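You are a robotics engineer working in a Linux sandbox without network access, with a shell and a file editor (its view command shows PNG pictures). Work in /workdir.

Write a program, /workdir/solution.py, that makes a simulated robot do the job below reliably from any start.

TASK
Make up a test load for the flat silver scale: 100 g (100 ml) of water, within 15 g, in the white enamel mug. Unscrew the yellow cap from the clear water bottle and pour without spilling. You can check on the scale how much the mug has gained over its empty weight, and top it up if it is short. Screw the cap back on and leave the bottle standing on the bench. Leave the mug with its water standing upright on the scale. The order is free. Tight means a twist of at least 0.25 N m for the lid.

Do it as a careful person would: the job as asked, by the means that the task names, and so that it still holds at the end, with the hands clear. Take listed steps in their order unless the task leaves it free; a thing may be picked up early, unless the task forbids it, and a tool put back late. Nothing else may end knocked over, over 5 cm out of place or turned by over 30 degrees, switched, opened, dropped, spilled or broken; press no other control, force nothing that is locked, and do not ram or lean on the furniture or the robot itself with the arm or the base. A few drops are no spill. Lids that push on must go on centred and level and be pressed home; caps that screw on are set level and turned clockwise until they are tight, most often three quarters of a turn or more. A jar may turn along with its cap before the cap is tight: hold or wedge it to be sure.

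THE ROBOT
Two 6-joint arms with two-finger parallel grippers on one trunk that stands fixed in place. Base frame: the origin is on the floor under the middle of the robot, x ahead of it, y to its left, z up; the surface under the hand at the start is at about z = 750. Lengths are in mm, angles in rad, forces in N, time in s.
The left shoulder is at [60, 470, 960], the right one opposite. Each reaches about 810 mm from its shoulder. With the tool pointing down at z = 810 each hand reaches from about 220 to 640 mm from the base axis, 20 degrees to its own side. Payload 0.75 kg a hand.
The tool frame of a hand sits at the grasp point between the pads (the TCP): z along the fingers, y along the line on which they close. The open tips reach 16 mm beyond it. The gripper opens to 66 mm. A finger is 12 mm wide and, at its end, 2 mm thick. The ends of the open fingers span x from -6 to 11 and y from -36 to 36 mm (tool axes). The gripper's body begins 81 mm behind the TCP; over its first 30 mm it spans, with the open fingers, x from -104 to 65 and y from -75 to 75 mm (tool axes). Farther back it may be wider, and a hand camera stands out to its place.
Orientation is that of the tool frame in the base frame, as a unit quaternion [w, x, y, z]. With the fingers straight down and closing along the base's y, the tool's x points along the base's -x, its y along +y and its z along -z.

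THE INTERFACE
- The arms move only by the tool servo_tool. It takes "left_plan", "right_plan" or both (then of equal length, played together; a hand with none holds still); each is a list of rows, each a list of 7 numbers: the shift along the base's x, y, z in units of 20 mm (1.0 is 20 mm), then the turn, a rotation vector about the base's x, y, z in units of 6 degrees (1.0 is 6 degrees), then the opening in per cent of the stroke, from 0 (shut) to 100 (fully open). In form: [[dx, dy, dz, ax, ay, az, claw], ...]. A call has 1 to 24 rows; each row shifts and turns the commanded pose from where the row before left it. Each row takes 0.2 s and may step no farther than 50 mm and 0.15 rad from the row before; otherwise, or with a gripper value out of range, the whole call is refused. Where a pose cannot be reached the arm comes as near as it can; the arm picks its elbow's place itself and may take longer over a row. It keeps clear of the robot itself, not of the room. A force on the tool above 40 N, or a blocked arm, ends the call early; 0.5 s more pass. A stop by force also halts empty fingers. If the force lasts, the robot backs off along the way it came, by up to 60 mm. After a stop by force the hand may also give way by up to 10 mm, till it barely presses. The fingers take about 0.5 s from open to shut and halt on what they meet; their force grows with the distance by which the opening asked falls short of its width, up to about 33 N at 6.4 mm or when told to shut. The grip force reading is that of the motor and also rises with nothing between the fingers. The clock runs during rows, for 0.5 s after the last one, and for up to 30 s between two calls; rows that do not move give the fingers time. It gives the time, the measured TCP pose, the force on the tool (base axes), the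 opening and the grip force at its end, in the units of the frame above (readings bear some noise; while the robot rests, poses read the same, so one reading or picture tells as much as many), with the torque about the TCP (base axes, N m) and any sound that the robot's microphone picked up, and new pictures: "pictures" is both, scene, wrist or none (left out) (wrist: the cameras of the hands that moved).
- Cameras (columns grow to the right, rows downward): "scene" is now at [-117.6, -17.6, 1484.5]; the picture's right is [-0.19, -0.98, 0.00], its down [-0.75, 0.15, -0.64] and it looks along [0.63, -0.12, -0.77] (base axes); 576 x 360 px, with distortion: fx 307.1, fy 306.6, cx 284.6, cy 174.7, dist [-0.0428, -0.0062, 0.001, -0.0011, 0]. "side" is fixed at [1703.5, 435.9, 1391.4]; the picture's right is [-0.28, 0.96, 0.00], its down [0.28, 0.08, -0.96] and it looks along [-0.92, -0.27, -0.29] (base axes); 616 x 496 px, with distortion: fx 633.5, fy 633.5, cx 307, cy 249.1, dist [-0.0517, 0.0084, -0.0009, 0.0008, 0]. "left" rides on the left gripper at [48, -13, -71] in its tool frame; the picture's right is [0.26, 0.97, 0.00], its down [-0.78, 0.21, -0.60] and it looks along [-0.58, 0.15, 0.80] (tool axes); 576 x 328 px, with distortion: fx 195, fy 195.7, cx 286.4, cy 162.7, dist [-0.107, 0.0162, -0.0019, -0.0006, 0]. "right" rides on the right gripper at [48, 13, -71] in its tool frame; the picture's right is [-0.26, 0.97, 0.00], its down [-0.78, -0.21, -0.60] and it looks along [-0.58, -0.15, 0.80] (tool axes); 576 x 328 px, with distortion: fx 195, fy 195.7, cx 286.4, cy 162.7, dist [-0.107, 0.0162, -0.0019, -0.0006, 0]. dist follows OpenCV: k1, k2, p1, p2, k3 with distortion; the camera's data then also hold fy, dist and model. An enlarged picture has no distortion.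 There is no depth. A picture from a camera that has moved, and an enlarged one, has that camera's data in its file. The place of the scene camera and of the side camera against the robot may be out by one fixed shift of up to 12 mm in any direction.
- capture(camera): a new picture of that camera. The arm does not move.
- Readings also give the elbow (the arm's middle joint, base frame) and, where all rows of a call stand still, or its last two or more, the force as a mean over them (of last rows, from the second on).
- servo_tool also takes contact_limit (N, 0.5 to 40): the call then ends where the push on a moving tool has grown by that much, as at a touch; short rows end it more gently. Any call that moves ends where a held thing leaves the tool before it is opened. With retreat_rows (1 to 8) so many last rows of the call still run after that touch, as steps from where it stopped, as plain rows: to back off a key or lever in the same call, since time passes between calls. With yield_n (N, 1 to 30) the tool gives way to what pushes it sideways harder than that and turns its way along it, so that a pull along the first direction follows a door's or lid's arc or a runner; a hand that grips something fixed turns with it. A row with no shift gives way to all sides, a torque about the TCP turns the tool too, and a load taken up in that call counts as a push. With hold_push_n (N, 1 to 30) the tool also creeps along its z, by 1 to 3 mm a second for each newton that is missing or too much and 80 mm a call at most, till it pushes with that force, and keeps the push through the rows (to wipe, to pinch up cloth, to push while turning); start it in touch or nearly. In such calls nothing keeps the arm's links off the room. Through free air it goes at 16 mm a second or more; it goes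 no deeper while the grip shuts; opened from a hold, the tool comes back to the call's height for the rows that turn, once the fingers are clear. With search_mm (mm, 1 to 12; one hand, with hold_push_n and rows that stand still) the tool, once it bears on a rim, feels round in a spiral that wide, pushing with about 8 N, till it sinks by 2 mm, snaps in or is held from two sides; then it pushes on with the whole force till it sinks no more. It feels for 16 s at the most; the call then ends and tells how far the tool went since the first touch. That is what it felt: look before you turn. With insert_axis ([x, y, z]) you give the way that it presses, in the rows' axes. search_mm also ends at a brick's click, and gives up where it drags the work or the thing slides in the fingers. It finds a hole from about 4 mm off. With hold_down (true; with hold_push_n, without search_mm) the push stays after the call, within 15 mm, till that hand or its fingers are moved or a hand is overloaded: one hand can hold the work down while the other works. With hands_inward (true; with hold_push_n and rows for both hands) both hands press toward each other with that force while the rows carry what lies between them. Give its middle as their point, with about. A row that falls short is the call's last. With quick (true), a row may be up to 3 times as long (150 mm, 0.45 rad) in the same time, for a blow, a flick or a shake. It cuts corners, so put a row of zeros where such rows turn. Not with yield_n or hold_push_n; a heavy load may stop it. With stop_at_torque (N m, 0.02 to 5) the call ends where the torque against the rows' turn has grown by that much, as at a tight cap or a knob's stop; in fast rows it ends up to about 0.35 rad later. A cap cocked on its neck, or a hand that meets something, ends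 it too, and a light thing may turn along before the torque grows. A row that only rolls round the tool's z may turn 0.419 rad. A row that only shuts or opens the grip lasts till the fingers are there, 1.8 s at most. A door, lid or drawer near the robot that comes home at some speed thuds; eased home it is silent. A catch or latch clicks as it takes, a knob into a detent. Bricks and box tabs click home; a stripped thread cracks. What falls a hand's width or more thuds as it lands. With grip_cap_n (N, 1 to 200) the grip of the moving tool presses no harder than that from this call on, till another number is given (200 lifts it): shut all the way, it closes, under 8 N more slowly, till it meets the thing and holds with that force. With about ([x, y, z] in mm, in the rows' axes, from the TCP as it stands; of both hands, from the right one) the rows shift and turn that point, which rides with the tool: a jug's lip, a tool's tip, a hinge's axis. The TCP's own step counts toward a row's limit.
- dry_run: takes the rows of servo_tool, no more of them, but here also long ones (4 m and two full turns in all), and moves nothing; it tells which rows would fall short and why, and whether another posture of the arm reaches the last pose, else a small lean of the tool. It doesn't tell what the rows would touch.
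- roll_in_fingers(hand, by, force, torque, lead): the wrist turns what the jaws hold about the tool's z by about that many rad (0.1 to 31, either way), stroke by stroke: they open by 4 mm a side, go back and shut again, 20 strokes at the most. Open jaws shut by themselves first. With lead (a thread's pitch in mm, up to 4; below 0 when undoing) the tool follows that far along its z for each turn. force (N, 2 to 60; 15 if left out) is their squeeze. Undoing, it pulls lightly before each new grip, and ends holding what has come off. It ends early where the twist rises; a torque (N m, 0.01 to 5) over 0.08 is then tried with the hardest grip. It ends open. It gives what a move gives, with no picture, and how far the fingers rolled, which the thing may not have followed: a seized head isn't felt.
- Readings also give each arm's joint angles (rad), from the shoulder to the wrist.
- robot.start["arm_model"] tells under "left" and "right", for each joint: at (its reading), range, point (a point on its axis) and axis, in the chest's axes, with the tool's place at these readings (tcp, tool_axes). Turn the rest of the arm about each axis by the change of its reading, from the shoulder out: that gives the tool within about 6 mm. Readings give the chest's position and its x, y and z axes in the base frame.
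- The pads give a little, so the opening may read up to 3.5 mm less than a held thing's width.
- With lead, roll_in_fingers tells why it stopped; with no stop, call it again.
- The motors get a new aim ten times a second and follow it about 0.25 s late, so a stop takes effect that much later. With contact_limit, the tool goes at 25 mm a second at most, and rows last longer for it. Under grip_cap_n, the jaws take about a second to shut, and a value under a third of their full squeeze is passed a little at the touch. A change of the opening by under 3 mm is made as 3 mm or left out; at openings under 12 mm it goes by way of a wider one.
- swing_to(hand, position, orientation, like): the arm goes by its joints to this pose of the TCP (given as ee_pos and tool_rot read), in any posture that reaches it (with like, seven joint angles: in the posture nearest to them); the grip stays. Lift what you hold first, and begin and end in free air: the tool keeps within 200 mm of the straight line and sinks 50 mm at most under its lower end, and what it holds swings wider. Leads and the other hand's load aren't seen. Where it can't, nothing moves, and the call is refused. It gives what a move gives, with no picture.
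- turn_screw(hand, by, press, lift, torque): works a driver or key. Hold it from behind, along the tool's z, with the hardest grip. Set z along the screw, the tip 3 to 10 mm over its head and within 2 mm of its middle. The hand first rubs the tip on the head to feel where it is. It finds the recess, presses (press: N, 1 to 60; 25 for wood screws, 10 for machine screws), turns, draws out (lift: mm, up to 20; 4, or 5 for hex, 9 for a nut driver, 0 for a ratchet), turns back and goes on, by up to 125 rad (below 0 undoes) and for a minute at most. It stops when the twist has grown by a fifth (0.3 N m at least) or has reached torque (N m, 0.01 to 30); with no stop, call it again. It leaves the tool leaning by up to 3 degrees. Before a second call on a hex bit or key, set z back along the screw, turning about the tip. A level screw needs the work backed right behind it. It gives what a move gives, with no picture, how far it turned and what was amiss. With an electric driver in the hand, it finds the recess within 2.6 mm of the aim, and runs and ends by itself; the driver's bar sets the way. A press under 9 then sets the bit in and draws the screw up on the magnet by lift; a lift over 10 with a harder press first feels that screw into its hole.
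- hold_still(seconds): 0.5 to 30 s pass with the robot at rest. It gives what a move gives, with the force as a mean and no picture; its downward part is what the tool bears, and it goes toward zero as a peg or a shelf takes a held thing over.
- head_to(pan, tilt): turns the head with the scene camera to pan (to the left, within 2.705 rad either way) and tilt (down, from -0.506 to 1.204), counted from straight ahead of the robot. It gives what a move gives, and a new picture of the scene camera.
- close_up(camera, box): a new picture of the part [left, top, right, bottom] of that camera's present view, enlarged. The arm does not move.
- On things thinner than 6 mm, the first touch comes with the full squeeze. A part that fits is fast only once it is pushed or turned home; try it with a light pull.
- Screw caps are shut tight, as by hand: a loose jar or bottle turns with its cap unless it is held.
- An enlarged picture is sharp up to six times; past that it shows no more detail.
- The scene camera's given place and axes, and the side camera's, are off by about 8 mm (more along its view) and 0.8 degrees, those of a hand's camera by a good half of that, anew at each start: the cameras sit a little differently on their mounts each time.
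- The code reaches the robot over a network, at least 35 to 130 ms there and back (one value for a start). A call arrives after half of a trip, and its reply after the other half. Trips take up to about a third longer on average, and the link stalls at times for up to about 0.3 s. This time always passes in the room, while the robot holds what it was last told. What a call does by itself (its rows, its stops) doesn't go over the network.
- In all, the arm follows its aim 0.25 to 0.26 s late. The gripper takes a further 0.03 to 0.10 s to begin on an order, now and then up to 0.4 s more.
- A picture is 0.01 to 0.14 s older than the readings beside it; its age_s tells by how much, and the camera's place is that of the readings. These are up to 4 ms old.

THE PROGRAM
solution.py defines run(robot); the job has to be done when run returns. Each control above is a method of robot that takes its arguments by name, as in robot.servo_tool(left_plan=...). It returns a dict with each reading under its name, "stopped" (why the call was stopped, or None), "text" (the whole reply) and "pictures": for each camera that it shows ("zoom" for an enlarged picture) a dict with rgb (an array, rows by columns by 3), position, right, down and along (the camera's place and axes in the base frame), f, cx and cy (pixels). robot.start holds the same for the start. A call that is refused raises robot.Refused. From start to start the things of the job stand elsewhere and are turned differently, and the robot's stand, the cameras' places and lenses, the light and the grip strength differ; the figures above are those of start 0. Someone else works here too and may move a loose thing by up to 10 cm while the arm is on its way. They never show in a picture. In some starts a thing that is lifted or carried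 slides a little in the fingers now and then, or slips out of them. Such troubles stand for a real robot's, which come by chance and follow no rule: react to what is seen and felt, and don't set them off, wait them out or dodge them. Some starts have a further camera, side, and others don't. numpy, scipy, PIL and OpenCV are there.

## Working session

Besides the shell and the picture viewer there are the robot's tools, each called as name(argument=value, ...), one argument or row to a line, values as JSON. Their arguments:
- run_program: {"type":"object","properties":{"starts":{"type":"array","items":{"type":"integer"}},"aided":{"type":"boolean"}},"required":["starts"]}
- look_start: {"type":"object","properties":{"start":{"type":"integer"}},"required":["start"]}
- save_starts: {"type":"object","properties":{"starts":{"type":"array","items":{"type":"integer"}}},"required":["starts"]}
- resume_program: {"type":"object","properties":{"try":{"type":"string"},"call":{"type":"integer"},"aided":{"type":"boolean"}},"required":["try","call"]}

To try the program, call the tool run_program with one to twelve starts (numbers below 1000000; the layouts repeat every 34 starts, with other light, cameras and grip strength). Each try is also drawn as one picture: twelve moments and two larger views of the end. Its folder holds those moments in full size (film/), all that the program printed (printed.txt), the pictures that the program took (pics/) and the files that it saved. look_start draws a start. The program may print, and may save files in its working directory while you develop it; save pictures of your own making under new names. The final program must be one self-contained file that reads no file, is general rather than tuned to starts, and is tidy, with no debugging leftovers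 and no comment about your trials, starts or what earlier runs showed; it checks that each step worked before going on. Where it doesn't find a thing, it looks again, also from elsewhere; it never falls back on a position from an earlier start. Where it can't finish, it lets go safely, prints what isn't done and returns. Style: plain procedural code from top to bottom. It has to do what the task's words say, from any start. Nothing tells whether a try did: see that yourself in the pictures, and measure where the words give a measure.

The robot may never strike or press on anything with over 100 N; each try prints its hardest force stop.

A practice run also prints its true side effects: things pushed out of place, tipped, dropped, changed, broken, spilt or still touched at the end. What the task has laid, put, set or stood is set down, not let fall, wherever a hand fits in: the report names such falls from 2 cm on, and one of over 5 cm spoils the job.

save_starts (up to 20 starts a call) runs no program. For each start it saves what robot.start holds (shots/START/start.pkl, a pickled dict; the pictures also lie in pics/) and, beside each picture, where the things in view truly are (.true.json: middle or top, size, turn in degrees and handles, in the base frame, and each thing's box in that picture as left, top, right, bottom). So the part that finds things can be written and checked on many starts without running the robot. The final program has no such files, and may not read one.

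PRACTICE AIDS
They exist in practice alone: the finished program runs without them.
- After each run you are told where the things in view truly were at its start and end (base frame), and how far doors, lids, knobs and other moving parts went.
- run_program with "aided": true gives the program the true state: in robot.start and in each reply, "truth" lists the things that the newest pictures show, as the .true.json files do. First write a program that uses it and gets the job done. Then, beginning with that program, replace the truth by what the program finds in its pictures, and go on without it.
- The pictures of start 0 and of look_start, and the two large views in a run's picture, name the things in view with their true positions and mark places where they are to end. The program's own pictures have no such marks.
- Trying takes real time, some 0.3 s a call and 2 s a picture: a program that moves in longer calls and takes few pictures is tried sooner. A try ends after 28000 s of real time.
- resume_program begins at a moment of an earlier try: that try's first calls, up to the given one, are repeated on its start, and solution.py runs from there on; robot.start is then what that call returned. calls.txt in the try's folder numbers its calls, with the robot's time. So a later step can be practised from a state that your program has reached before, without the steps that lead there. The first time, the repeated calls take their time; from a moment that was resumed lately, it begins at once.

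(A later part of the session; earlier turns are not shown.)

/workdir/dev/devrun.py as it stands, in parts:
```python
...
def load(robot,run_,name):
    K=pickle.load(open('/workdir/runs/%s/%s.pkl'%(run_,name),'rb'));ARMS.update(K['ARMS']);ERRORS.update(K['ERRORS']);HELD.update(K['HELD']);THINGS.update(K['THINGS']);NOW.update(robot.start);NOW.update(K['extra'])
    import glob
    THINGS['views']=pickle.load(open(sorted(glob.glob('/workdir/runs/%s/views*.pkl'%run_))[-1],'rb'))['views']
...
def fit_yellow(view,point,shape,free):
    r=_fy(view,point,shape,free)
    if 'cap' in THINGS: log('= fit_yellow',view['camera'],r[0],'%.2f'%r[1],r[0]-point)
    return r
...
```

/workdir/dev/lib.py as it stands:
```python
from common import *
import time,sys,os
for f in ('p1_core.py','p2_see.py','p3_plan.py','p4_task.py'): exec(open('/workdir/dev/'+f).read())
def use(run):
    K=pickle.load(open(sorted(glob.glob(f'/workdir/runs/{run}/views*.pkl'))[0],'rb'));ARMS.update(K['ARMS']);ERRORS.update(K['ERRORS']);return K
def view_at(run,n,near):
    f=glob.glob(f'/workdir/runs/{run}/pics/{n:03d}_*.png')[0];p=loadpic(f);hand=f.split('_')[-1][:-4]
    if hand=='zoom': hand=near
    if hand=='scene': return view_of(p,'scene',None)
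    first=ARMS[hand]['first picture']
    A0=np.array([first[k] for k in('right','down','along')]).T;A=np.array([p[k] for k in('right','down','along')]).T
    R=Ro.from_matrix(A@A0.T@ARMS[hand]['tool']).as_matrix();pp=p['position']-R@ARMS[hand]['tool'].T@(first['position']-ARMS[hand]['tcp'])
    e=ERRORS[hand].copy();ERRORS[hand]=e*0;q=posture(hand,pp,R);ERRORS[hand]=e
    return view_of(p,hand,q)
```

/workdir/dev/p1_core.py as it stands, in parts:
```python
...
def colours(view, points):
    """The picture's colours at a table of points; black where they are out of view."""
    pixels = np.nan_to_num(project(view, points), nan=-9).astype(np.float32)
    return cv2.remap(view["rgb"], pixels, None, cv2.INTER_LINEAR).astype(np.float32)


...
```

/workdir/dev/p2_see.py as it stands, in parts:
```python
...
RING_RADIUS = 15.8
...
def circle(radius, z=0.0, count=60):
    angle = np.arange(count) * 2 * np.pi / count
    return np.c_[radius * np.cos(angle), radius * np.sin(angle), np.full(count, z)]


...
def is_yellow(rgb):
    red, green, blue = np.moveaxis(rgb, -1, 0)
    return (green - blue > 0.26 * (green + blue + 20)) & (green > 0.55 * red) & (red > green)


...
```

View /workdir/dev/sheet.png

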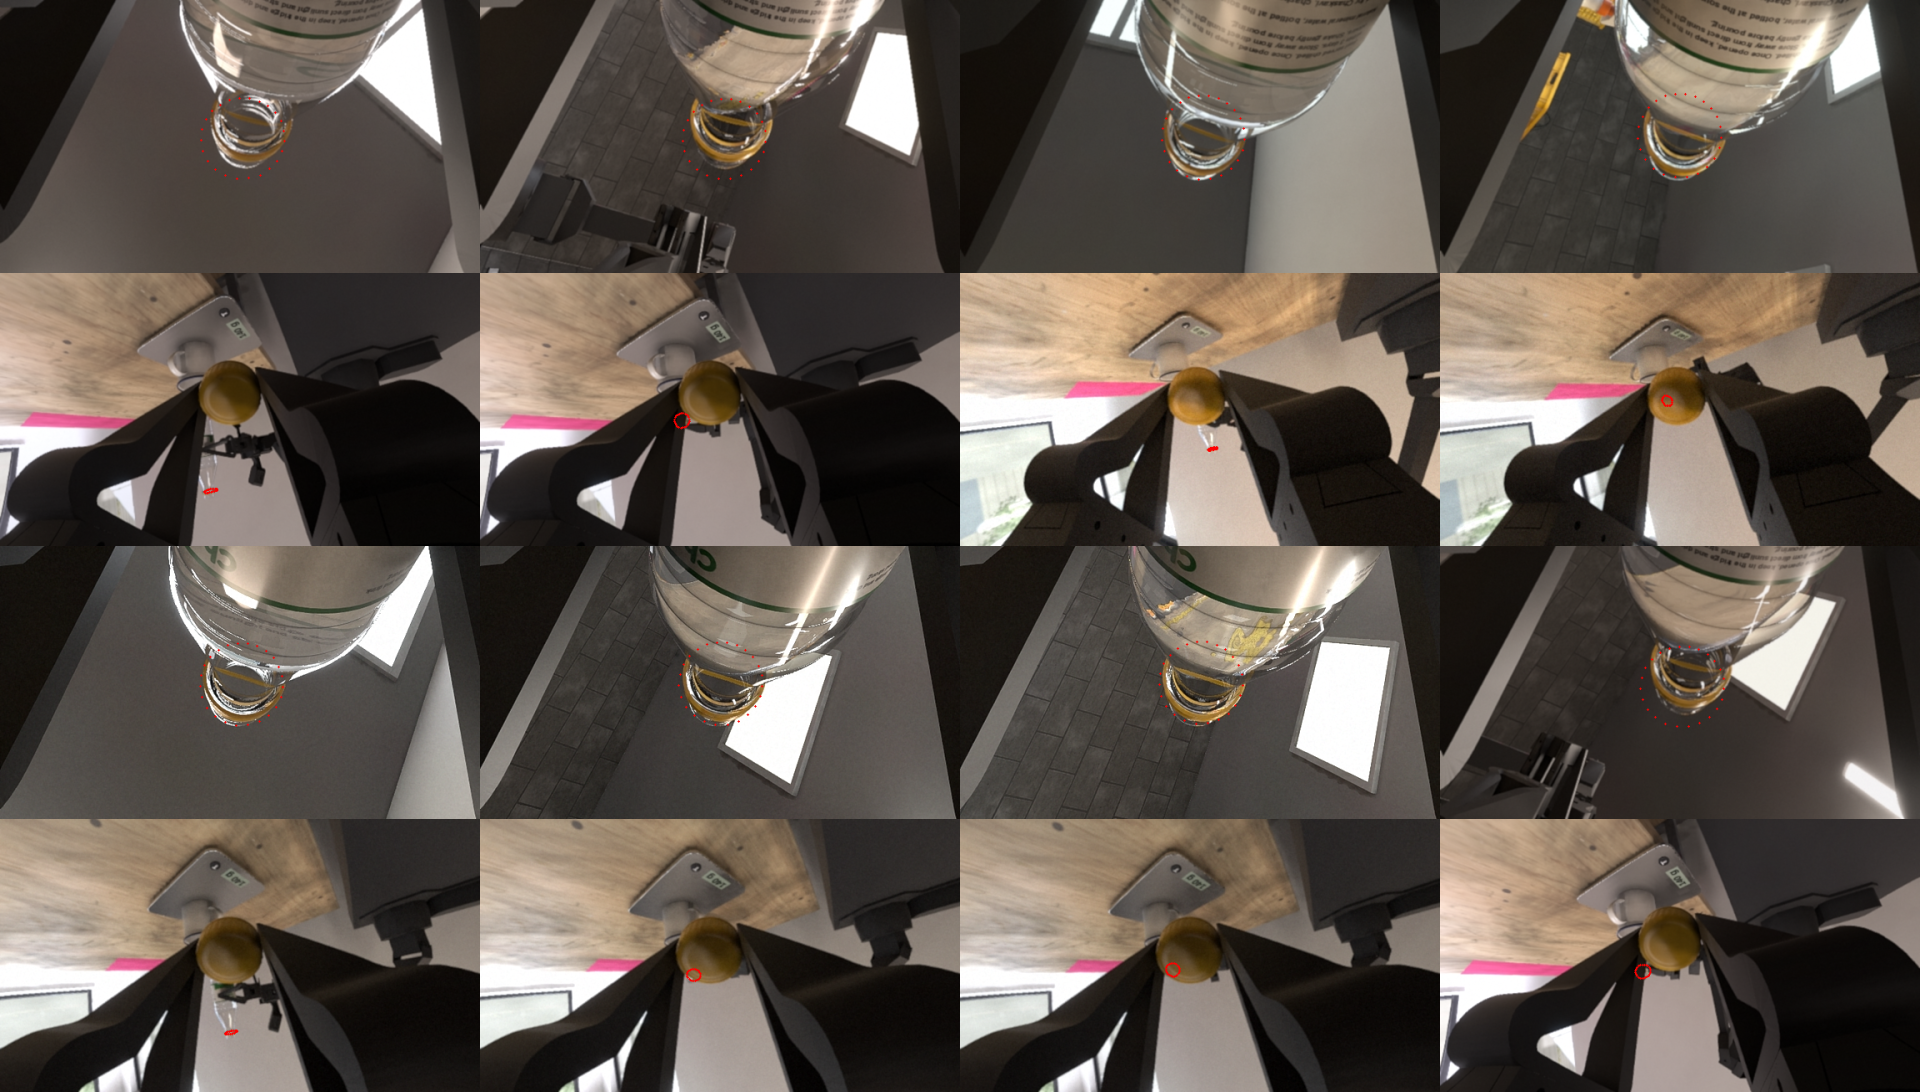

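```bash
cd /workdir/dev; sed -n '/> unscrew/,/> screw_on/p' ../runs/020_start4/log.txt | grep "TRUTH\|in hand\|set_down\|take_hold\|twist\|run_water\|weigh" | sed 's/  */ /g' | cut -c1-150 | head -40; echo; grep -h "take_hold.*mug\|set_down.*tilt[0-4]" -A1 ../runs/022_start*/log.txt | grep -v "^--" | sed 's/  */ /g' | cut -c1-130 | grep -A1 set_down | grep -v "^--" | paste - - | awk '{$1="";$2="";print}' | cut -c1-190
```

```text
 177 261 = take_hold right cap 26 35 -> None @[ 332.3 -136.2 962.7] w30.0 F[ 1. -2. 4.] T0.07
 180 271 = twist -5.52 -> None @[ 332.7 -136.5 965.9] w30.0 F[6. 6. 9.] T-0.07
 192 297 TRUTH bottle [480 175 976] y159 t1 | lid [ 214 -107 954] y-40 t67
 205 318 = set_down left [ 329.8 -133.7 851. ] [tilt90] -> None @[ 329.7 -135. 867. ] w58.6 F[ 0. -4. 7.] T-0.09
 206 318 TRUTH bottle [ 330 -137 858] y128 t3 | lid [ 311 -404 1055] y-113 t13
 208 320 TRUTH bottle [ 332 -142 856] y128 t0

  = set_down left [432.3 170.1 832. ] [tilt0] -> None @[433. 168.9 830.5] w3.2 F[ 4. -5. 21.] T0.02 65 110 TRUTH mug [457 212 809] y35 t1
  = set_down right [320. -90. 964.] [tilt15] -> None @[322.5 -88.4 966.1] w30.4 F[ 6. 9. 16.] T0.06 99 145 TRUTH bottle [312 -94 857] y43 t2 | lid [313 -91 960] y43 t2
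  = set_down right [ 335. -400. 964.] [tilt45] -> None @[ 337.2 -400.1 964.9] w28.9 F[-6. -3. 8.] T-0.01 65 110 TRUTH bottle [ 322 -405 857] y-22 t1 | lid [ 323 -404 960] y-22 t1
  = set_down right [371.5 -96.2 821. ] [tilt45] -> None @[371.5 -93.4 842.2] w5.5 F[-3. -7. 22.] T0.05 96 143 TRUTH mug [337 -54 790] y128 t0
  = set_down left [536.4 136.2 836.6] [tilt35] -> None @[537.2 135. 842.4] w4.3 F[-10. 7. 7.] T0.05 167 243 TRUTH mug [503 107 809] y140 t3
  = set_down right [320. -90. 964.] [tilt15] -> None @[320.3 -87.8 965.5] w30.4 F[ 2. 4. 16.] T0.09 195 272 TRUTH bottle [314 -94 857] y20 t1 | lid [315 -93 960] y20 t1
  = set_down left [479.7 160.4 836.6] [tilt35] -> None @[481.1 159.8 841.5] w5.2 F[ 0. 2. 12.] T0.01 64 108 TRUTH mug [462 114 811] y-81 t5
  = set_down right [320. -90. 964.] [tilt15] -> None @[320.9 -88. 965.6] w29.9 F[ 3. 6. 16.] T0.08 97 142 TRUTH bottle [319 -91 857] y106 t1 | lid [320 -90 960] y106 t1
  = set_down left [296.3 221.8 832.9] [tilt15] -> None @[298.1 219.6 834.6] w4.0 F[-3. 0. 25.] T0.07 63 110 TRUTH mug [336 260 808] y69 t0
  = set_down right [380. -90. 964.] [tilt15] -> None @[379.9 -89.6 961.9] w30.0 F[ -8. -10. -2.] T0.00 89 138 TRUTH bottle [386 -88 857] y82 t1 | lid [385 -90 960] y82 t1
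  = set_down left [477.3 226.6 839. ] [tilt45] -> None @[479. 225.1 845.6] w5.0 F[-7. 3. 12.] T0.27 111 192 TRUTH mug [499 273 809] y80 t4
  = set_down right [320. -90. 964.] [tilt30] -> None @[320.6 -88.7 965. ] w29.8 F[ 3. 4. 14.] T0.02 140 224 TRUTH bottle [315 -92 857] y68 t2 | lid [318 -90 961] y68 t2
  = set_down right [ 371. -111.9 818.6] [tilt35] -> None @[ 372.2 -110.1 819.9] w6.1 F[-10. -10. 12.] T0.13 65 112 TRUTH mug [319 -86 790] y171 t1
  = set_down left [496.5 125.2 836.6] [tilt35] -> None @[498.4 124.1 839. ] w4.2 F[ 2. -3. 13.] T-0.10 96 148 TRUTH mug [451 92 808] y-172 t2
  = set_down right [320. -90. 964.] [tilt15] -> None @[320.7 -88.2 962.5] w30.1 F[ 2. 5. 13.] T-0.02 122 176 TRUTH bottle [310 -92 857] y-120 t1 | lid [311 -91 960] y-120 t1
  = set_down left [570.3 258.1 836.6] [tilt35] -> None @[573.1 257.6 838.4] w4.6 F[-16. 8. 14.] T0.25 66 110 TRUTH mug [591 289 809] y-19 t1
  = set_down right [320. -90. 964.] [tilt15] -> None @[320.9 -88.8 975.5] w28.6 F[ 3. 7. 18.] T0.09 429 534 TRUTH bottle [ 321 -107 854] y112 t0 | lid [311 -89 975] y66 t1
  = set_down left [460.7 185. 832. ] [tilt0] -> None @[459.6 185.5 828.8] w3.1 F[-18. 11. 15.] T0.05 108 191 TRUTH mug [508 199 808] y14 t0
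  = set_down right [320. -90. 964.] [tilt45] -> None @[320.8 -88.6 964.5] w29.7 F[-1. -2. 9.] T0.05 141 230 TRUTH bottle [313 -94 857] y-123 t0 | lid [313 -94 960] y-123 t0
  = set_down left [587.9 279.9 839. ] [tilt45] -> None @[590. 280. 844.2] w6.5 F[ 2. -2. 11.] T-0.21 68 114 TRUTH mug [558 245 809] y-147 t2
  = set_down right [320. -90. 964.] [tilt45] -> None @[320.1 -88. 964.3] w29.2 F[-2. 0. 10.] T-0.01 97 145 TRUTH bottle [316 -89 857] y-6 t2 | lid [316 -86 960] y-6 t2
  = set_down left [372.8 285.3 832.9] [tilt15] -> None @[373.8 284.5 834.2] w3.5 F[-15. 8. 23.] T-0.06 65 111 TRUTH mug [359 235 809] y-89 t1
  = set_down right [320. -90. 964.] [tilt15] -> None @[320.4 -88.2 964.5] w30.2 F[ 8. 8. 18.] T0.16 94 139 TRUTH bottle [320 -93 857] y40 t1 | lid [320 -91 960] y39 t1
  = set_down left [466.5 291.5 836.6] [tilt35] -> None @[468.6 291.7 853.4] w6.7 F[-11. 7. 22.] T-0.10 66 111 TRUTH mug [444 244 808] y-137 t0
  = set_down right [320. -90. 964.] [tilt15] -> None @[321.6 -89.2 965.3] w29.8 F[-4. -7. 6.] T0.01 100 144 TRUTH bottle [322 -92 857] y134 t1 | lid [322 -90 960] y134 t1
  = set_down right [371.5 -96.2 818.6] [tilt35] -> None @[373.9 -94.7 834.4] w4.2 F[ 2. 2. 12.] T-0.09 64 114 TRUTH mug [341 -63 794] y170 t11
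  = set_down left [430.7 143.5 832. ] [tilt0] -> None @[431.6 143.2 833.1] w3.6 F[ 2. -2. 16.] T-0.17 144 231 TRUTH mug [441 108 808] y179 t0
  = set_down right [ 305. -105. 964.] [tilt0] -> None @[ 306. -104. 965.2] w30.4 F[ 3. 3. 17.] T-0.05 175 264 TRUTH bottle [ 309 -109 857] y-109 t1 | lid [ 309 -108 960] y-109 t1
```

```bash
cd /workdir/dev; cat > t36.py <<'E'
from lib import *
RING=np.vstack([circle(RING_RADIUS,2),circle(RING_RADIUS,-4)])
def fit_neck(view,p,R):
    """coarse"""
    arc=circle(RING_RADIUS,count=36)
    arc=arc[arc[:,0]>-3]
    arc=np.c_[0*arc[:,0],arc[:,1],-arc[:,0]]
    shifts=np.array(list(itertools.product(np.arange(-12,36,1.5),np.arange(-4,5,1.5),np.arange(-30,31,1.5))))
    pts=shifts[:,None]+[-100,0,5]
    on,out=[is_yellow(colours(view,p+(pts+arc*k+[d,0,0])@R.T)).mean(1) for k,d in((0.97,0),(1.2,-2))]
    s=on-out
    return shifts[s>s.max()-0.06].mean(0),s.max()
for f in sorted(glob.glob(f'../runs/022*/neck*.pkl')):
    K=pickle.load(open(f,'rb'));p,R=K['pose'];v=K['views'][0]
    shape=RING[:,[2,0,1]]*[-1,1,1]@R.T;out=[]
    for d in ([0,0,0],[-16,0,0],[0,0,18],[-12,0,-18]):
        c=p+R@(np.array([-100,0,5])+d)
        for _ in range(2): c,sh=fit_yellow(v,c,shape,np.eye(3))
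        out.append('%s %.2f'%(R.T@(c-p)-[-100,0,5],sh))
    t=time.time();r=fit_neck(v,p,R)
    print(f[12:-4],*out,'| %s %.2f %.1fs'%(*r,time.time()-t))
E
python3 t36.py | sed 's/  */ /g'
```

```text
start1/neck0154 [-84.2 16.2 43.6] 0.50 [-84.2 16.2 43.6] 0.50 [-84.2 16.2 43.6] 0.50 [-84.2 16.2 43.6] 0.50 | [4.5 2. 3. ] 0.81 0.1s
start1/neck0177 [-11.2 3.4 10.6] 0.52 [-11.2 3.4 10.6] 0.52 [-11.2 3.4 10.6] 0.52 [-11.2 3.4 10.6] 0.52 | [6. 2. 3.] 0.90 0.1s
start1/neck0195 [-8.6 3. 9. ] 0.52 [-8.6 3. 9. ] 0.52 [-8.6 3. 9. ] 0.52 [-8.6 3. 9. ] 0.52 | [0. 2. 5.2] 0.76 0.1s
start10/neck0251 [-28.1 5. 1.3] 0.46 [-28.1 5. 1.3] 0.46 [-452. 34. 199.] 0.19 [-28.1 5. 1.3] 0.46 | [-5. 2. -7.] 0.67 0.1s
start10/neck0274 [-10.1 1.4 -5.4] 0.62 [-10.1 1.4 -5.4] 0.62 [-133.1 12. 36.9] 0.40 [-10.1 1.4 -5.4] 0.62 | [ 2.5 0.5 -9.5] 0.86 0.1s
start10/neck0292 [-9.2 1.5 -6.1] 0.58 [-9.2 1.5 -6.1] 0.58 [-92.1 7.9 22.3] 0.42 [-9.2 1.5 -6.1] 0.58 | [ 2.4 0.5 -9.9] 0.86 0.1s
start12/neck0287 [-8.5 3.4 2.5] 0.54 [-8.5 3.4 2.5] 0.54 [-8.5 3.4 2.5] 0.54 [-8.5 3.4 2.5] 0.54 | [ 3. 2. -2.2] 0.90 0.1s
start12/neck0310 [-6.5 1.8 1. ] 0.69 [-6.5 1.8 1. ] 0.69 [-6.5 1.8 1. ] 0.69 [-6.5 1.8 1. ] 0.69 | [ 6. 0.5 -3.8] 0.90 0.1s
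start12/neck0328 [-7.8 3. 1. ] 0.69 [-7.8 3. 1. ] 0.69 [-7.8 3. 1. ] 0.69 [-7.8 3. 1. ] 0.69 | [ 3. 2. -3.] 0.90 0.1s
start13/neck0146 [-27.7 4.7 25.2] 0.40 [-27.7 4.7 25.2] 0.40 [-27.7 4.7 25.2] 0.40 [-149.4 18.3 85.7] 0.46 | [3. 1.2 9.8] 0.62 0.1s
start13/neck0169 [-9.5 1. 16.4] 0.50 [-9.5 1. 16.4] 0.50 [-9.5 1. 16.4] 0.50 [-9.5 1. 16.4] 0.50 | [ 3.5 0.5 10. ] 0.86 0.1s
start13/neck0187 [-3.1 1.5 13.4] 0.71 [-3.1 1.5 13.4] 0.71 [-3.1 1.5 13.4] 0.71 [-3.1 1.5 13.4] 0.71 | [7.5 0.5 8.2] 0.81 0.1s
start2/neck0197 [-160.5 6. 71.7] 0.42 [-160.5 6. 71.7] 0.42 [-194.3 7.7 90.2] 0.44 [-160.5 6. 71.7] 0.42 | [-0.5 2. 3. ] 0.62 0.1s
start2/neck0220 [-121.9 9.3 55.1] 0.54 [-121.9 9.3 55.1] 0.54 [-121.9 9.3 55.1] 0.54 [-121.9 9.3 55.1] 0.54 | [-0.6 2. 3.6] 0.48 0.1s
start2/neck0238 [-29.2 2.8 14.8] 0.46 [-29.2 2.8 14.8] 0.46 [-29.2 2.8 14.8] 0.46 [-29.2 2.8 14.8] 0.46 | [-6.5 1.2 5.2] 0.52 0.1s
start21/neck0184 [-16.6 1.9 9.7] 0.50 [-16.6 1.9 9.7] 0.50 [-16.6 1.9 9.7] 0.50 [-16.6 1.9 9.7] 0.50 | [0.5 0.5 2.5] 0.76 0.1s
start21/neck0207 [-107.6 8. 47.4] 0.50 [-107.6 8. 47.4] 0.50 [-107.6 8. 47.4] 0.50 [-107.6 8. 47.4] 0.50 | [0. 0.5 2.2] 0.71 0.1s
start21/neck0225 [-17.8 2.1 9.4] 0.56 [-17.8 2.1 9.4] 0.56 [-17.8 2.1 9.4] 0.56 [-17.8 2.1 9.4] 0.56 | [1.5 0.5 1.5] 0.81 0.1s
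start22/neck0154 [-126. 10.1 53.1] 0.50 [-126. 10.1 53.1] 0.50 [-126. 10.1 53.1] 0.50 [-126. 10.1 53.1] 0.50 | [-1.5 0.5 3. ] 0.57 0.1s
start22/neck0177 [-42. 2.4 19.1] 0.46 [-42. 2.4 19.1] 0.46 [-42. 2.4 19.1] 0.46 [-42. 2.4 19.1] 0.46 | [-5. -0.5 3.5] 0.48 0.1s
start22/neck0195 [-24.4 4.1 11.5] 0.50 [-24.4 4.1 11.5] 0.50 [-24.4 4.1 11.5] 0.50 [-24.4 4.1 11.5] 0.50 | [-5.7 2.3 3.6] 0.52 0.1s
start5/neck0194 [-22.9 4.6 11.2] 0.48 [-22.9 4.6 11.2] 0.48 [-22.9 4.6 11.2] 0.48 [-22.9 4.6 11.2] 0.48 | [-2.2 2.8 3. ] 0.76 0.1s
start5/neck0217 [-19.2 3.5 10.2] 0.50 [-19.2 3.5 10.2] 0.50 [-19.2 3.5 10.2] 0.50 [-19.2 3.5 10.2] 0.50 | [2.5 2. 2. ] 0.81 0.1s
start5/neck0235 [-15.1 3.1 7.5] 0.48 [-15.1 3.1 7.5] 0.48 [-15.1 3.1 7.5] 0.48 [-15.1 3.1 7.5] 0.48 | [-2.6 2. 3. ] 0.81 0.1s
start6/neck0153 [-15.5 3.1 10. ] 0.46 [-15.5 3.1 10. ] 0.46 [-15.5 3.1 10. ] 0.46 [-15.5 3.1 10. ] 0.46 | [0. 2. 3.] 0.81 0.1s
start6/neck0176 [-12.1 2. 8.3] 0.52 [-12.1 2. 8.3] 0.52 [-12.1 2. 8.3] 0.52 [-12.1 2. 8.3] 0.52 | [7.5 0.5 0. ] 0.67 0.1s
start6/neck0194 [-18.3 1.5 9.9] 0.52 [-18.3 1.5 9.9] 0.52 [-18.3 1.5 9.9] 0.52 [-18.3 1.5 9.9] 0.52 | [-2.5 0.2 3.2] 0.62 0.1s
start7/neck0153 [-133. 13.4 72.4] 0.42 [-133. 13.4 72.4] 0.42 [-133. 13.4 72.4] 0.42 [-166.2 14.9 89.1] 0.46 | [-6. 2.8 10.5] 0.62 0.1s
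start7/neck0176 [-23.3 2.9 19.7] 0.50 [-23.3 2.9 19.7] 0.50 [-23.3 2.9 19.7] 0.50 [-112.9 6.9 63.4] 0.52 | [-2. 2. 9.5] 0.81 0.1s
start7/neck0194 [-10.8 1.9 12.7] 0.67 [-10.8 1.9 12.7] 0.67 [-10.8 1.9 12.7] 0.67 [-10.8 1.9 12.7] 0.67 | [-7.5 2. 11.2] 0.71 0.1s
start8/neck0157 [-74.7 11. 30.4] 0.38 [-74.7 11. 30.4] 0.38 [-74.7 11. 30.4] 0.38 [-74.7 11. 30.4] 0.38 | [-6.8 1.2 2.2] 0.38 0.1s
start8/neck0180 [-126.4 5.6 51.6] 0.54 [-126.4 5.6 51.6] 0.54 [-144.5 4.1 60.5] 0.54 [-126.4 5.6 51.6] 0.54 | [-4.5 0.5 1.5] 0.48 0.1s
start8/neck0198 [-18.8 1.8 6.3] 0.50 [-18.8 1.8 6.3] 0.50 [-18.8 1.8 6.3] 0.50 [-18.8 1.8 6.3] 0.50 | [-1.5 0.5 -0.8] 0.57 0.1s
start9/neck0226 [-62.8 2.1 9.4] 0.33 [-62.8 2.1 9.4] 0.33 [ 0. -0. 18.] 0.00 [-62.8 2.1 9.4] 0.33 | [-9.8 0.5 -7.5] 0.62 0.1s
start9/neck0249 [-28.7 0.5 -1. ] 0.50 [-28.7 0.5 -1. ] 0.50 [ 0. -0. 18.] 0.00 [-28.7 0.5 -1. ] 0.50 | [-6.5 0.5 -8. ] 0.62 0.1s
start9/neck0267 [-24.9 0.1 -2.6] 0.48 [-24.9 0.1 -2.6] 0.48 [-0. 0. 18.] 0.00 [-24.9 0.1 -2.6] 0.48 | [-3.2 -1. -9.4] 0.62 0.1s
```

```bash
cd /workdir/dev; ls; wc -l p*.py devrun.py; cat build.sh; cat p1_core.py
```

```text
L.sh
build.sh
common.py
devrun.py
err0.py
exp1.py
exp10.py
exp11.py
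exp12.py
exp2.py
exp3.py
exp4.py
exp5.py
exp6.py
exp7.py
exp8.py
exp9.py
font.txt
glyphs.pkl
layouts.pkl
lib.py
lib0.py
p1_core.py
p2_see.py
p3_plan.py
p4_task.py
pics.py
reg.py
rimviews.pkl
sheet.png
sheet.py
t1.py
t10.py
t11.py
t12.py
t13.py
t14.py
t15.py
t16.py
t17.py
t18.py
t19.py
t2.py
t20.py
t21.py
t22.py
t23.py
t24.py
t25.py
t26.py
t27.py
t28.py
t29.py
t3.py
t30.py
t31.py
t32.py
t33.py
t34.py
t35.py
t36.py
t4.py
t5.py
t6.py
t7.py
t8.py
t9.py
x1.py
  412 p1_core.py
  233 p2_see.py
  209 p3_plan.py
  467 p4_task.py
    9 pics.py
  103 devrun.py
 1433 total
cd /workdir/dev; cat p1_core.py p2_see.py p3_plan.py p4_task.py "$@" > ../solution.py; python3 -c "import ast;ast.parse(open('../solution.py').read())"
"""Weigh out 100 g of water from a screw-cap bottle into a mug on a scale.

The arms first calibrate themselves on the grain of the bench. The mug is set on
the scale, the left hand holds the bottle and pours, and the right hand works the
cap and reads the scale with its camera. Lengths are in mm, angles in rad.
"""
import itertools

import cv2
import numpy as np
from scipy.optimize import least_squares
from scipy.spatial.transform import Rotation

WATER = 100  # grams to pour
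BENCH = 750.0
UP = np.array([0.0, 0.0, 1.0])
DEG = np.pi / 180
HANDS = ("left", "right")
REAL_JOINTS = [0, 1, 3, 4, 5, 6]
PITCH = 3.0  # of the cap's thread
WRIST = 200.0  # from the TCP back to the middle of the wrist
FRICTION_LAG = np.array([0.0015, 0.016, 0.005, 0.002, 0.003, 0.0005])

ARMS = {}  # per hand: kinematics, friction state and grip order
ERRORS = {}  # per camera: its mount's shift and turn, and before them a hand's six joint offsets
NOW = {}  # the newest readings, and how far the job has got
HELD = {}  # per hand that carries something: its name, the fingers' width and a pose in which it can be set down


class Stuck(Exception):
    """A step that cannot be done."""


# ---------------------------------------------------------------- kinematics

def turn(vector):
    return Rotation.from_rotvec(vector).as_matrix()


def turn_of(matrix):
    return Rotation.from_matrix(matrix).as_rotvec()


def norm(vector):
    return float(np.linalg.norm(vector))


def at(point, z):
    return np.array([point[0], point[1], z], float)


def heading(yaw):
    return np.array([np.cos(yaw), np.sin(yaw), 0.0])


def tool(yaw, tilt=0.0, roll=0.0):
    """Fingers down, then leant by tilt toward the heading yaw, then rolled."""
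    return turn(UP * yaw) @ turn([0, -tilt, 0]) @ np.diag([-1.0, 1, -1]) @ turn(UP * roll)


def set_up_arms(start):
    NOW.clear()
    HELD.clear()
    NOW.update(start)
    ERRORS.update(left=np.zeros(12), right=np.zeros(12), scene=np.zeros(6))
    chest = np.array(start["chest position"])
    for hand in HANDS:
        model = start["arm_model"][hand]
        axes = np.array(model["axis"])[REAL_JOINTS]
        ARMS[hand] = {
            "at": np.array(model["at"])[REAL_JOINTS],
            "range": np.array(model["range"])[REAL_JOINTS],
            "points": np.array(model["point"])[REAL_JOINTS] + chest,
            "axes": axes / np.linalg.norm(axes, axis=1)[:, None],
            "tcp": np.array(model["tcp"]) + chest,
            "tool": Rotation.from_matrix(np.array(model["tool_axes"]).T).as_matrix(),
            "first picture": start["pictures"][hand],
            "lag": np.zeros(6),
            "grip": 100.0,
        }


def forward(hand, q):
    """The TCP, the tool's axes, the Jacobian and the joints' places at angles q."""
    arm = ARMS[hand]
    R, t, axes, points = np.eye(3), np.zeros(3), [], []
    for axis, point, Q in zip(arm["axes"], arm["points"], turn(arm["axes"] * (q - arm["at"])[:, None])):
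        axes.append(R @ axis)
        points.append(R @ point + t)
        t = t + R @ (point - Q @ point)
        R = R @ Q
    p, axes, points = R @ arm["tcp"] + t, np.array(axes), np.array(points)
    return p, R @ arm["tool"], np.vstack([np.cross(axes, p - points).T, axes.T]), points


def inverse(hand, p, R, q):
    """Joint readings near q that truly put the tool at (p, R), or None. A straight wrist keeps its roll."""
    limits = ARMS[hand]["range"] + [0.03, -0.03]
    weight, keep, first = np.array([1, 1, 1, 200, 200, 200.0]), np.array([0, 0, 0, 60.0, 0, 0]), q
    for _ in range(40):
        here, axes, jacobian, _ = forward(hand, q + ERRORS[hand][:6])
        miss = np.r_[p - here, turn_of(R @ axes.T)] * weight
        jacobian = jacobian * weight[:, None]
        step = np.linalg.solve(jacobian.T @ jacobian + np.diag(keep + 9), jacobian.T @ miss + keep * (first - q))
        q, last = np.clip(q + step * min(1, 0.4 / (np.abs(step).max() + 1e-9)), *limits.T), q
        if norm(q - last) < 1e-4:
            break
    return q if norm(miss) < 8 else None


def posture(hand, p, R):
    """Joint readings for a pose, with the elbow up and the forearm rolled least, or None."""
    arm = ARMS[hand]
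    way = p - WRIST * R[:, 2] - arm["points"][1]
    if norm(way) > 600:
        return None
    half_bend = np.arccos(norm(way) / 606)
    q = np.array([np.arctan2(way[1], way[0]) * arm["axes"][0, 2],
                  79 * DEG - np.arcsin(way[2] / norm(way)) - half_bend, 11 * DEG + 2 * half_bend, 0, 0, 0])
    _, axes, jacobian, _ = forward(hand, q)
    M = axes.T @ R
    roll = np.arctan(M[1, 2] / (M[0, 2] + 1e-9))
    M = turn(-UP * roll) @ M
    q[3:] = np.array([roll, np.arctan2(M[0, 2], M[2, 2]), np.arctan2(M[1, 0], M[1, 1])])
    q[3:] *= np.sign((jacobian[3:, 3:] * axes[:, [2, 1, 2]]).sum(0))
    return inverse(hand, p, R, q - ERRORS[hand][:6])


def angles(hand):
    return np.array(NOW[hand + "_joint angles"])[REAL_JOINTS]


def pose(hand):
    """Where the tool truly is."""
    return forward(hand, angles(hand) + ERRORS[hand][:6])[:2]


def bearing(hand, point):
    """The yaw of the line from a shoulder to a point."""
    way = point - ARMS[hand]["points"][1]
    return float(np.arctan2(way[1], way[0]))


def width(hand):
    return NOW[hand + "_grip_width"]


# -------------------------------------------------------------------- motion

def act(control, **arguments):
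    reply = control(**arguments)
    NOW.update(reply)
    return reply


def send(robot, hand, steps, **options):
    """Play steps (shift and turn, base axes) as rows. Returns why it was stopped, or None."""
    rows = []
    for step in steps:
        count = int(max(norm(step[:3]) / 48, norm(step[3:]) / 0.14)) + 1
        row = np.r_[step[:3] / 20, step[3:] / (6 * DEG)] / count
        rows += [row.tolist() + [ARMS[hand]["grip"]]] * count
    for first in range(0, len(rows), 24):
        stopped = act(robot.servo_tool, **{hand + "_plan": rows[first:first + 24]}, **options)["stopped"]
        if hand in HELD and width(hand) < 0.4 * HELD[hand]["width"]:
            raise Stuck("the %s slipped out of the %s hand" % (HELD.pop(hand)["name"], hand))
        if stopped:
            return stopped
    return None


def follow(robot, hand, path, **options):
    """Lead the joints along a path of readings, each ahead of it by its friction lag."""
    arm = ARMS[hand]
    last, lag, steps = angles(hand), arm["lag"], []
    p, R = forward(hand, last + lag)[:2]
    gain = 6 * (np.abs(np.array(path) - last).max(0) > 0.0015)
    for q in path:
        lag = np.clip(lag + gain * (q - last), -FRICTION_LAG, FRICTION_LAG)
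        next_p, next_R = forward(hand, q + lag)[:2]
        steps.append(np.r_[next_p - p, turn_of(next_R @ R.T)])
        p, R, last = next_p, next_R, q
    stopped = send(robot, hand, steps, **options)
    arm["lag"] = np.clip(lag + last - angles(hand), -FRICTION_LAG, FRICTION_LAG) * (not stopped)
    return stopped


def eased(count):
    """Fractions of a move, one for each row, that start and end gently."""
    even = np.arange(1, count + 1) / count
    return even - 0.6 * np.sin(2 * np.pi * even) / (2 * np.pi)


def trace(hand, poses):
    """The joint readings from here along a list of poses."""
    path, q = [], angles(hand)
    for p, R in poses:
        q = inverse(hand, p, R, q)
        if q is None:
            raise Stuck("the %s hand cannot reach %s" % (hand, np.round(p)))
        path.append(q)
    return path


def line(hand, start, end, fractions):
    """Poses on the straight line between two; the tool also turns along with the arm."""
    first, last = [turn(-UP * bearing(hand, p)) @ R for p, R in (start, end)]
    spin = turn_of(last @ first.T)
    points = [start[0] + (end[0] - start[0]) * s for s in fractions]
    return [(p, turn(UP * bearing(hand, p)) @ turn(spin * s) @ first) for p, s in zip(points, fractions)]


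def move(robot, hand, p, R, speed=120.0):
    """Go straight to a pose; a degree of turn counts as 4 mm. Returns why it was stopped, or None."""
    here, axes = pose(hand)
    count = int(max(norm(p - here), 4 * norm(turn_of(R @ axes.T)) / DEG) / (0.2 * speed)) + 1
    return follow(robot, hand, trace(hand, line(hand, (here, axes), (p, R), eased(count))))


def swing(robot, hand, q, speed=180.0):
    """Go to joint readings q, each joint turning evenly; slower after a stop."""
    for _ in range(3):
        last = angles(hand)
        count = int(max(np.abs(q - last) * [600, 600, 500, 200, 200, 120]) / (0.2 * speed)) + 1
        stopped = follow(robot, hand, [last + (q - last) * s for s in eased(count)])
        if not stopped and np.abs(q - angles(hand)).max() < 20 * DEG:
            return
        speed /= 2
    raise Stuck("the %s arm did not get round: %s" % (hand, stopped))


def reach(robot, hand, p, R, speed=120.0, within=3.0):
    """Move to a pose and correct what friction and load leave over; slower after a stop."""
    stops = 0
    for _ in range(14):
        stopped = move(robot, hand, p, R, speed / 2 ** stops)
        stops += bool(stopped)
        if stops > 2:
            raise Stuck("the %s arm was stopped: %s" % (hand, stopped))
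        here, axes = pose(hand)
        miss = max(norm(p - here), 100 * norm(turn_of(R @ axes.T)))
        if miss < within:
            return
    if miss > within + 5:
        raise Stuck("the %s hand did not get to its aim" % hand)


def twist(robot, by, rate=40 * DEG, **options):
    """Roll the right hand alone, clockwise from above, and sink it by the thread's pitch."""
    axis = forward("right", angles("right"))[1][:, 2]
    count = int(abs(by) / (0.2 * rate)) + 1
    step = np.r_[-UP * PITCH / (2 * np.pi), axis] * by / count
    return send(robot, "right", [step] * count, **options)


def grip(robot, hand, opening, **options):
    """Order an opening in mm; returns the one that the fingers came to."""
    ARMS[hand]["grip"] = float(np.clip(opening / 0.66, 0, 100))
    send(robot, hand, [np.zeros(6)] * 2, **options)
    return width(hand)


# ------------------------------------------------------------------- cameras

def view_of(picture, camera, q):
    """A picture with its camera, put right by the calibration; q are a hand's joint readings."""
    view = {"rgb": picture["rgb"], "picture": picture, "camera": camera, "q": q,
            "place": np.array(picture["position"], float),
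            "axes": np.array([picture["right"], picture["down"], picture["along"]], float).T,
            "focal": np.array([picture["f"], picture.get("fy", picture["f"])]),
            "centre": np.array([picture["cx"], picture["cy"]]),
            "dist": np.array(picture.get("dist", np.zeros(5)))}
    error = ERRORS[camera]
    p, R = true_p, true_R = np.zeros(3), np.eye(3)
    if camera in HANDS:
        p, R = forward(camera, q)[:2]
        true_p, true_R = forward(camera, q + error[:6])[:2]
    view["place"] = true_p + true_R @ (R.T @ (view["place"] - p) + error[-6:-3])
    view["axes"] = true_R @ turn(error[-3:]) @ R.T @ view["axes"]
    return view


def look(robot, camera):
    picture = robot.capture(camera=camera)["pictures"][camera]
    return view_of(picture, camera, angles(camera) if camera in HANDS else None)


def project(view, points):
    """Pixels of points; NaN for those that the lens cannot show."""
    d = (np.asarray(points, float) - view["place"]) @ view["axes"]
    depth = np.where(d[..., 2] > 1, d[..., 2], np.nan)
    x, y = d[..., 0] / depth, d[..., 1] / depth
    r = x * x + y * y
    k = view["dist"]
    gain = np.where(r < (6.0 if view["camera"] in HANDS else 2.0), 1 + k[0] * r + k[1] * r * r, np.nan)
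    bent = np.stack([x * gain + 2 * k[2] * x * y + k[3] * (r + 2 * x * x),
                     y * gain + 2 * k[3] * x * y + k[2] * (r + 2 * y * y)], -1)
    return bent * view["focal"] + view["centre"]


def colours(view, points):
    """The picture's colours at a table of points; black where they are out of view."""
    pixels = np.nan_to_num(project(view, points), nan=-9).astype(np.float32)
    return cv2.remap(view["rgb"], pixels, None, cv2.INTER_LINEAR).astype(np.float32)


def lens_at(hand, q):
    """What a hand's camera would see at joint readings q, as a view without a new picture."""
    first = ARMS[hand]["first picture"]
    p, R = forward(hand, q)[:2]
    carry = R @ ARMS[hand]["tool"].T
    moved = {name: carry @ first[name] for name in ("right", "down", "along")}
    return view_of(dict(first, position=p + carry @ (first["position"] - ARMS[hand]["tcp"]), **moved), hand, q)


def look_close(robot, hand, point, radius):
    """An enlarged view of a ball round a point; the whole view if that lies outside it."""
    lens = lens_at(hand, angles(hand))
    pixels = project(lens, point + radius * np.vstack([lens["axes"].T, -lens["axes"].T]))
    size = np.array(lens["rgb"].shape[1::-1])
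    if np.isnan(pixels).any() or (pixels.mean(0) < 0).any() or (pixels.mean(0) > size).any():
        return look(robot, hand)
    box = np.r_[np.maximum(pixels.min(0), 0), np.minimum(pixels.max(0) + 1, size)].astype(int)
    return view_of(robot.close_up(camera=hand, box=box.tolist())["pictures"]["zoom"], hand, angles(hand))


def grid(low, high, step, z):
    x, y = np.meshgrid(np.arange(low[0], high[0], step), np.arange(low[1], high[1], step), indexing="ij")
    return np.stack([x, y, np.full_like(x, z)], -1)


# --------------------------------------------------------------- calibration

def grain(view, points):
    """The wood grain that a view shows at a grid of bench points, and where it shows any."""
    rgb = colours(view, points)
    grey = rgb.mean(2)
    wood = (grey > 55) & (rgb[..., 0] > rgb[..., 2] * 1.12) & (rgb[..., 2] > rgb[..., 0] * 0.3)
    wood = cv2.morphologyEx(wood.astype(np.uint8), cv2.MORPH_CLOSE, np.ones((9, 9)))
    sight = view["place"] - points
    wood = cv2.erode(wood, np.ones((5, 5))) * (sight[..., 2] > 0.42 * np.linalg.norm(sight, axis=2))
    wood = wood.astype(np.float32)
    fine, broad = [cv2.GaussianBlur(np.log(grey + 5) * wood, (0, 0), s) / (cv2.GaussianBlur(wood, (0, 0), s) + 1e-4)
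                   for s in (1.2, 6)]
    return (fine - broad) * wood, wood


def match_grain(first, second, points, span, half=16):
    """Pairs of bench points at which two views show the same grain, up to span cells apart."""
    (a, wood_a), (b, wood_b) = first, second
    b = np.pad(b, span)
    step = points[1, 0, 0] - points[0, 0, 0]
    pairs = []
    for i in range(half, a.shape[0] - half, int(48 / step)):
        for j in range(half, a.shape[1] - half, int(48 / step)):
            patch = np.s_[i - half:i + half, j - half:j + half]
            if not wood_a[i, j] or wood_a[patch].mean() < 0.9 or wood_b[patch].mean() < 0.7:
                continue
            fit = cv2.matchTemplate(b[i - half:i + half + 2 * span, j - half:j + half + 2 * span], a[patch],
                                    cv2.TM_CCOEFF_NORMED)
            u, v = np.unravel_index(fit.argmax(), fit.shape)
            if fit[u, v] > 0.5 and min(u, v) > 0 and max(u, v) < 2 * span:
                peak = [(c[0] - c[2]) / (2 * (c[0] + c[2] - 2 * c[1]) - 1e-9)
                        for c in (fit[u - 1:u + 2, v], fit[u, v - 1:v + 2])]
                pairs.append([points[i, j], points[i, j] + step * np.r_[np.add(peak, [u - span, v - span]), 0]])
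    pairs = np.array(pairs)
    if len(pairs) < 8:
        return pairs[:0]
    agree = cv2.findHomography(pairs[:, 0, :2].copy(), pairs[:, 1, :2].copy(), cv2.RANSAC, 1.5 * step)[1][:, 0] > 0
    return pairs[agree] if agree.sum() >= 8 else pairs[:0]


def renewed(views):
    return [view_of(view["picture"], view["camera"], view["q"]) for view in views]


def calibration_misfit(errors, views, owners, rays):
    """How far apart matched rays meet the bench, and how unlikely the errors are."""
    ERRORS.update(zip(("left", "right", "scene"), np.split(errors.copy(), [12, 24])))
    views = renewed(views)
    places = np.array([view["place"] for view in views])[owners]
    ways = np.einsum("nkij,nkj->nki", np.array([view["axes"] for view in views])[owners], rays)
    lengths = (BENCH - places[..., 2]) / ways[..., 2]
    spots = places + ways * lengths[..., None]
    apart = (spots[:, 0, :2] - spots[:, 1, :2]) * (350 / lengths.mean(1))[:, None] ** 2
    usual = [0.025, 0.007, 0.007, 0.045, 0.04, 0.04, 4, 4, 4, 0.006, 0.006, 0.006] * 2 + [8] * 3 + [0.01] * 3
    return np.r_[apart.ravel(), 2 * errors / usual]


def calibrate(views):
    """Fit joint offsets and camera mounts so that all views agree on the bench's grain."""
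    errors = np.r_[ERRORS["left"], ERRORS["right"], ERRORS["scene"]]
    for step, span in ((3.0, 28), (2.0, 10), (1.5, 4)):
        views = renewed(views)
        points = grid((180, -600), (900, 600), step, BENCH)
        grains = [grain(view, points) for view in views]
        owners, rays = [], []
        for i in range(len(views)):
            for j in range(i):
                for pair in match_grain(grains[i], grains[j], points, span):
                    owners.append((i, j))
                    rays.append([(spot - views[k]["place"]) @ views[k]["axes"] for spot, k in zip(pair, (i, j))])
        if len(owners) < 50:
            return False
        owners, rays = np.array(owners), np.array(rays)
        rays /= np.linalg.norm(rays, axis=2)[..., None]
        errors = least_squares(calibration_misfit, errors, args=(views, owners, rays), x_scale="jac",
                               loss="soft_l1", f_scale=step, max_nfev=15).x
        misfit = calibration_misfit(errors, views, owners, rays)
    well_seen = [view["camera"] for k, view in enumerate(views) if (owners == k).sum() > 30]
    NOW["cal"] = (np.median(np.abs(misfit)), np.bincount(owners.ravel()))
    return np.median(np.abs(misfit)) < 1.0 and min(well_seen.count(hand) for hand in HANDS) >= 5
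```

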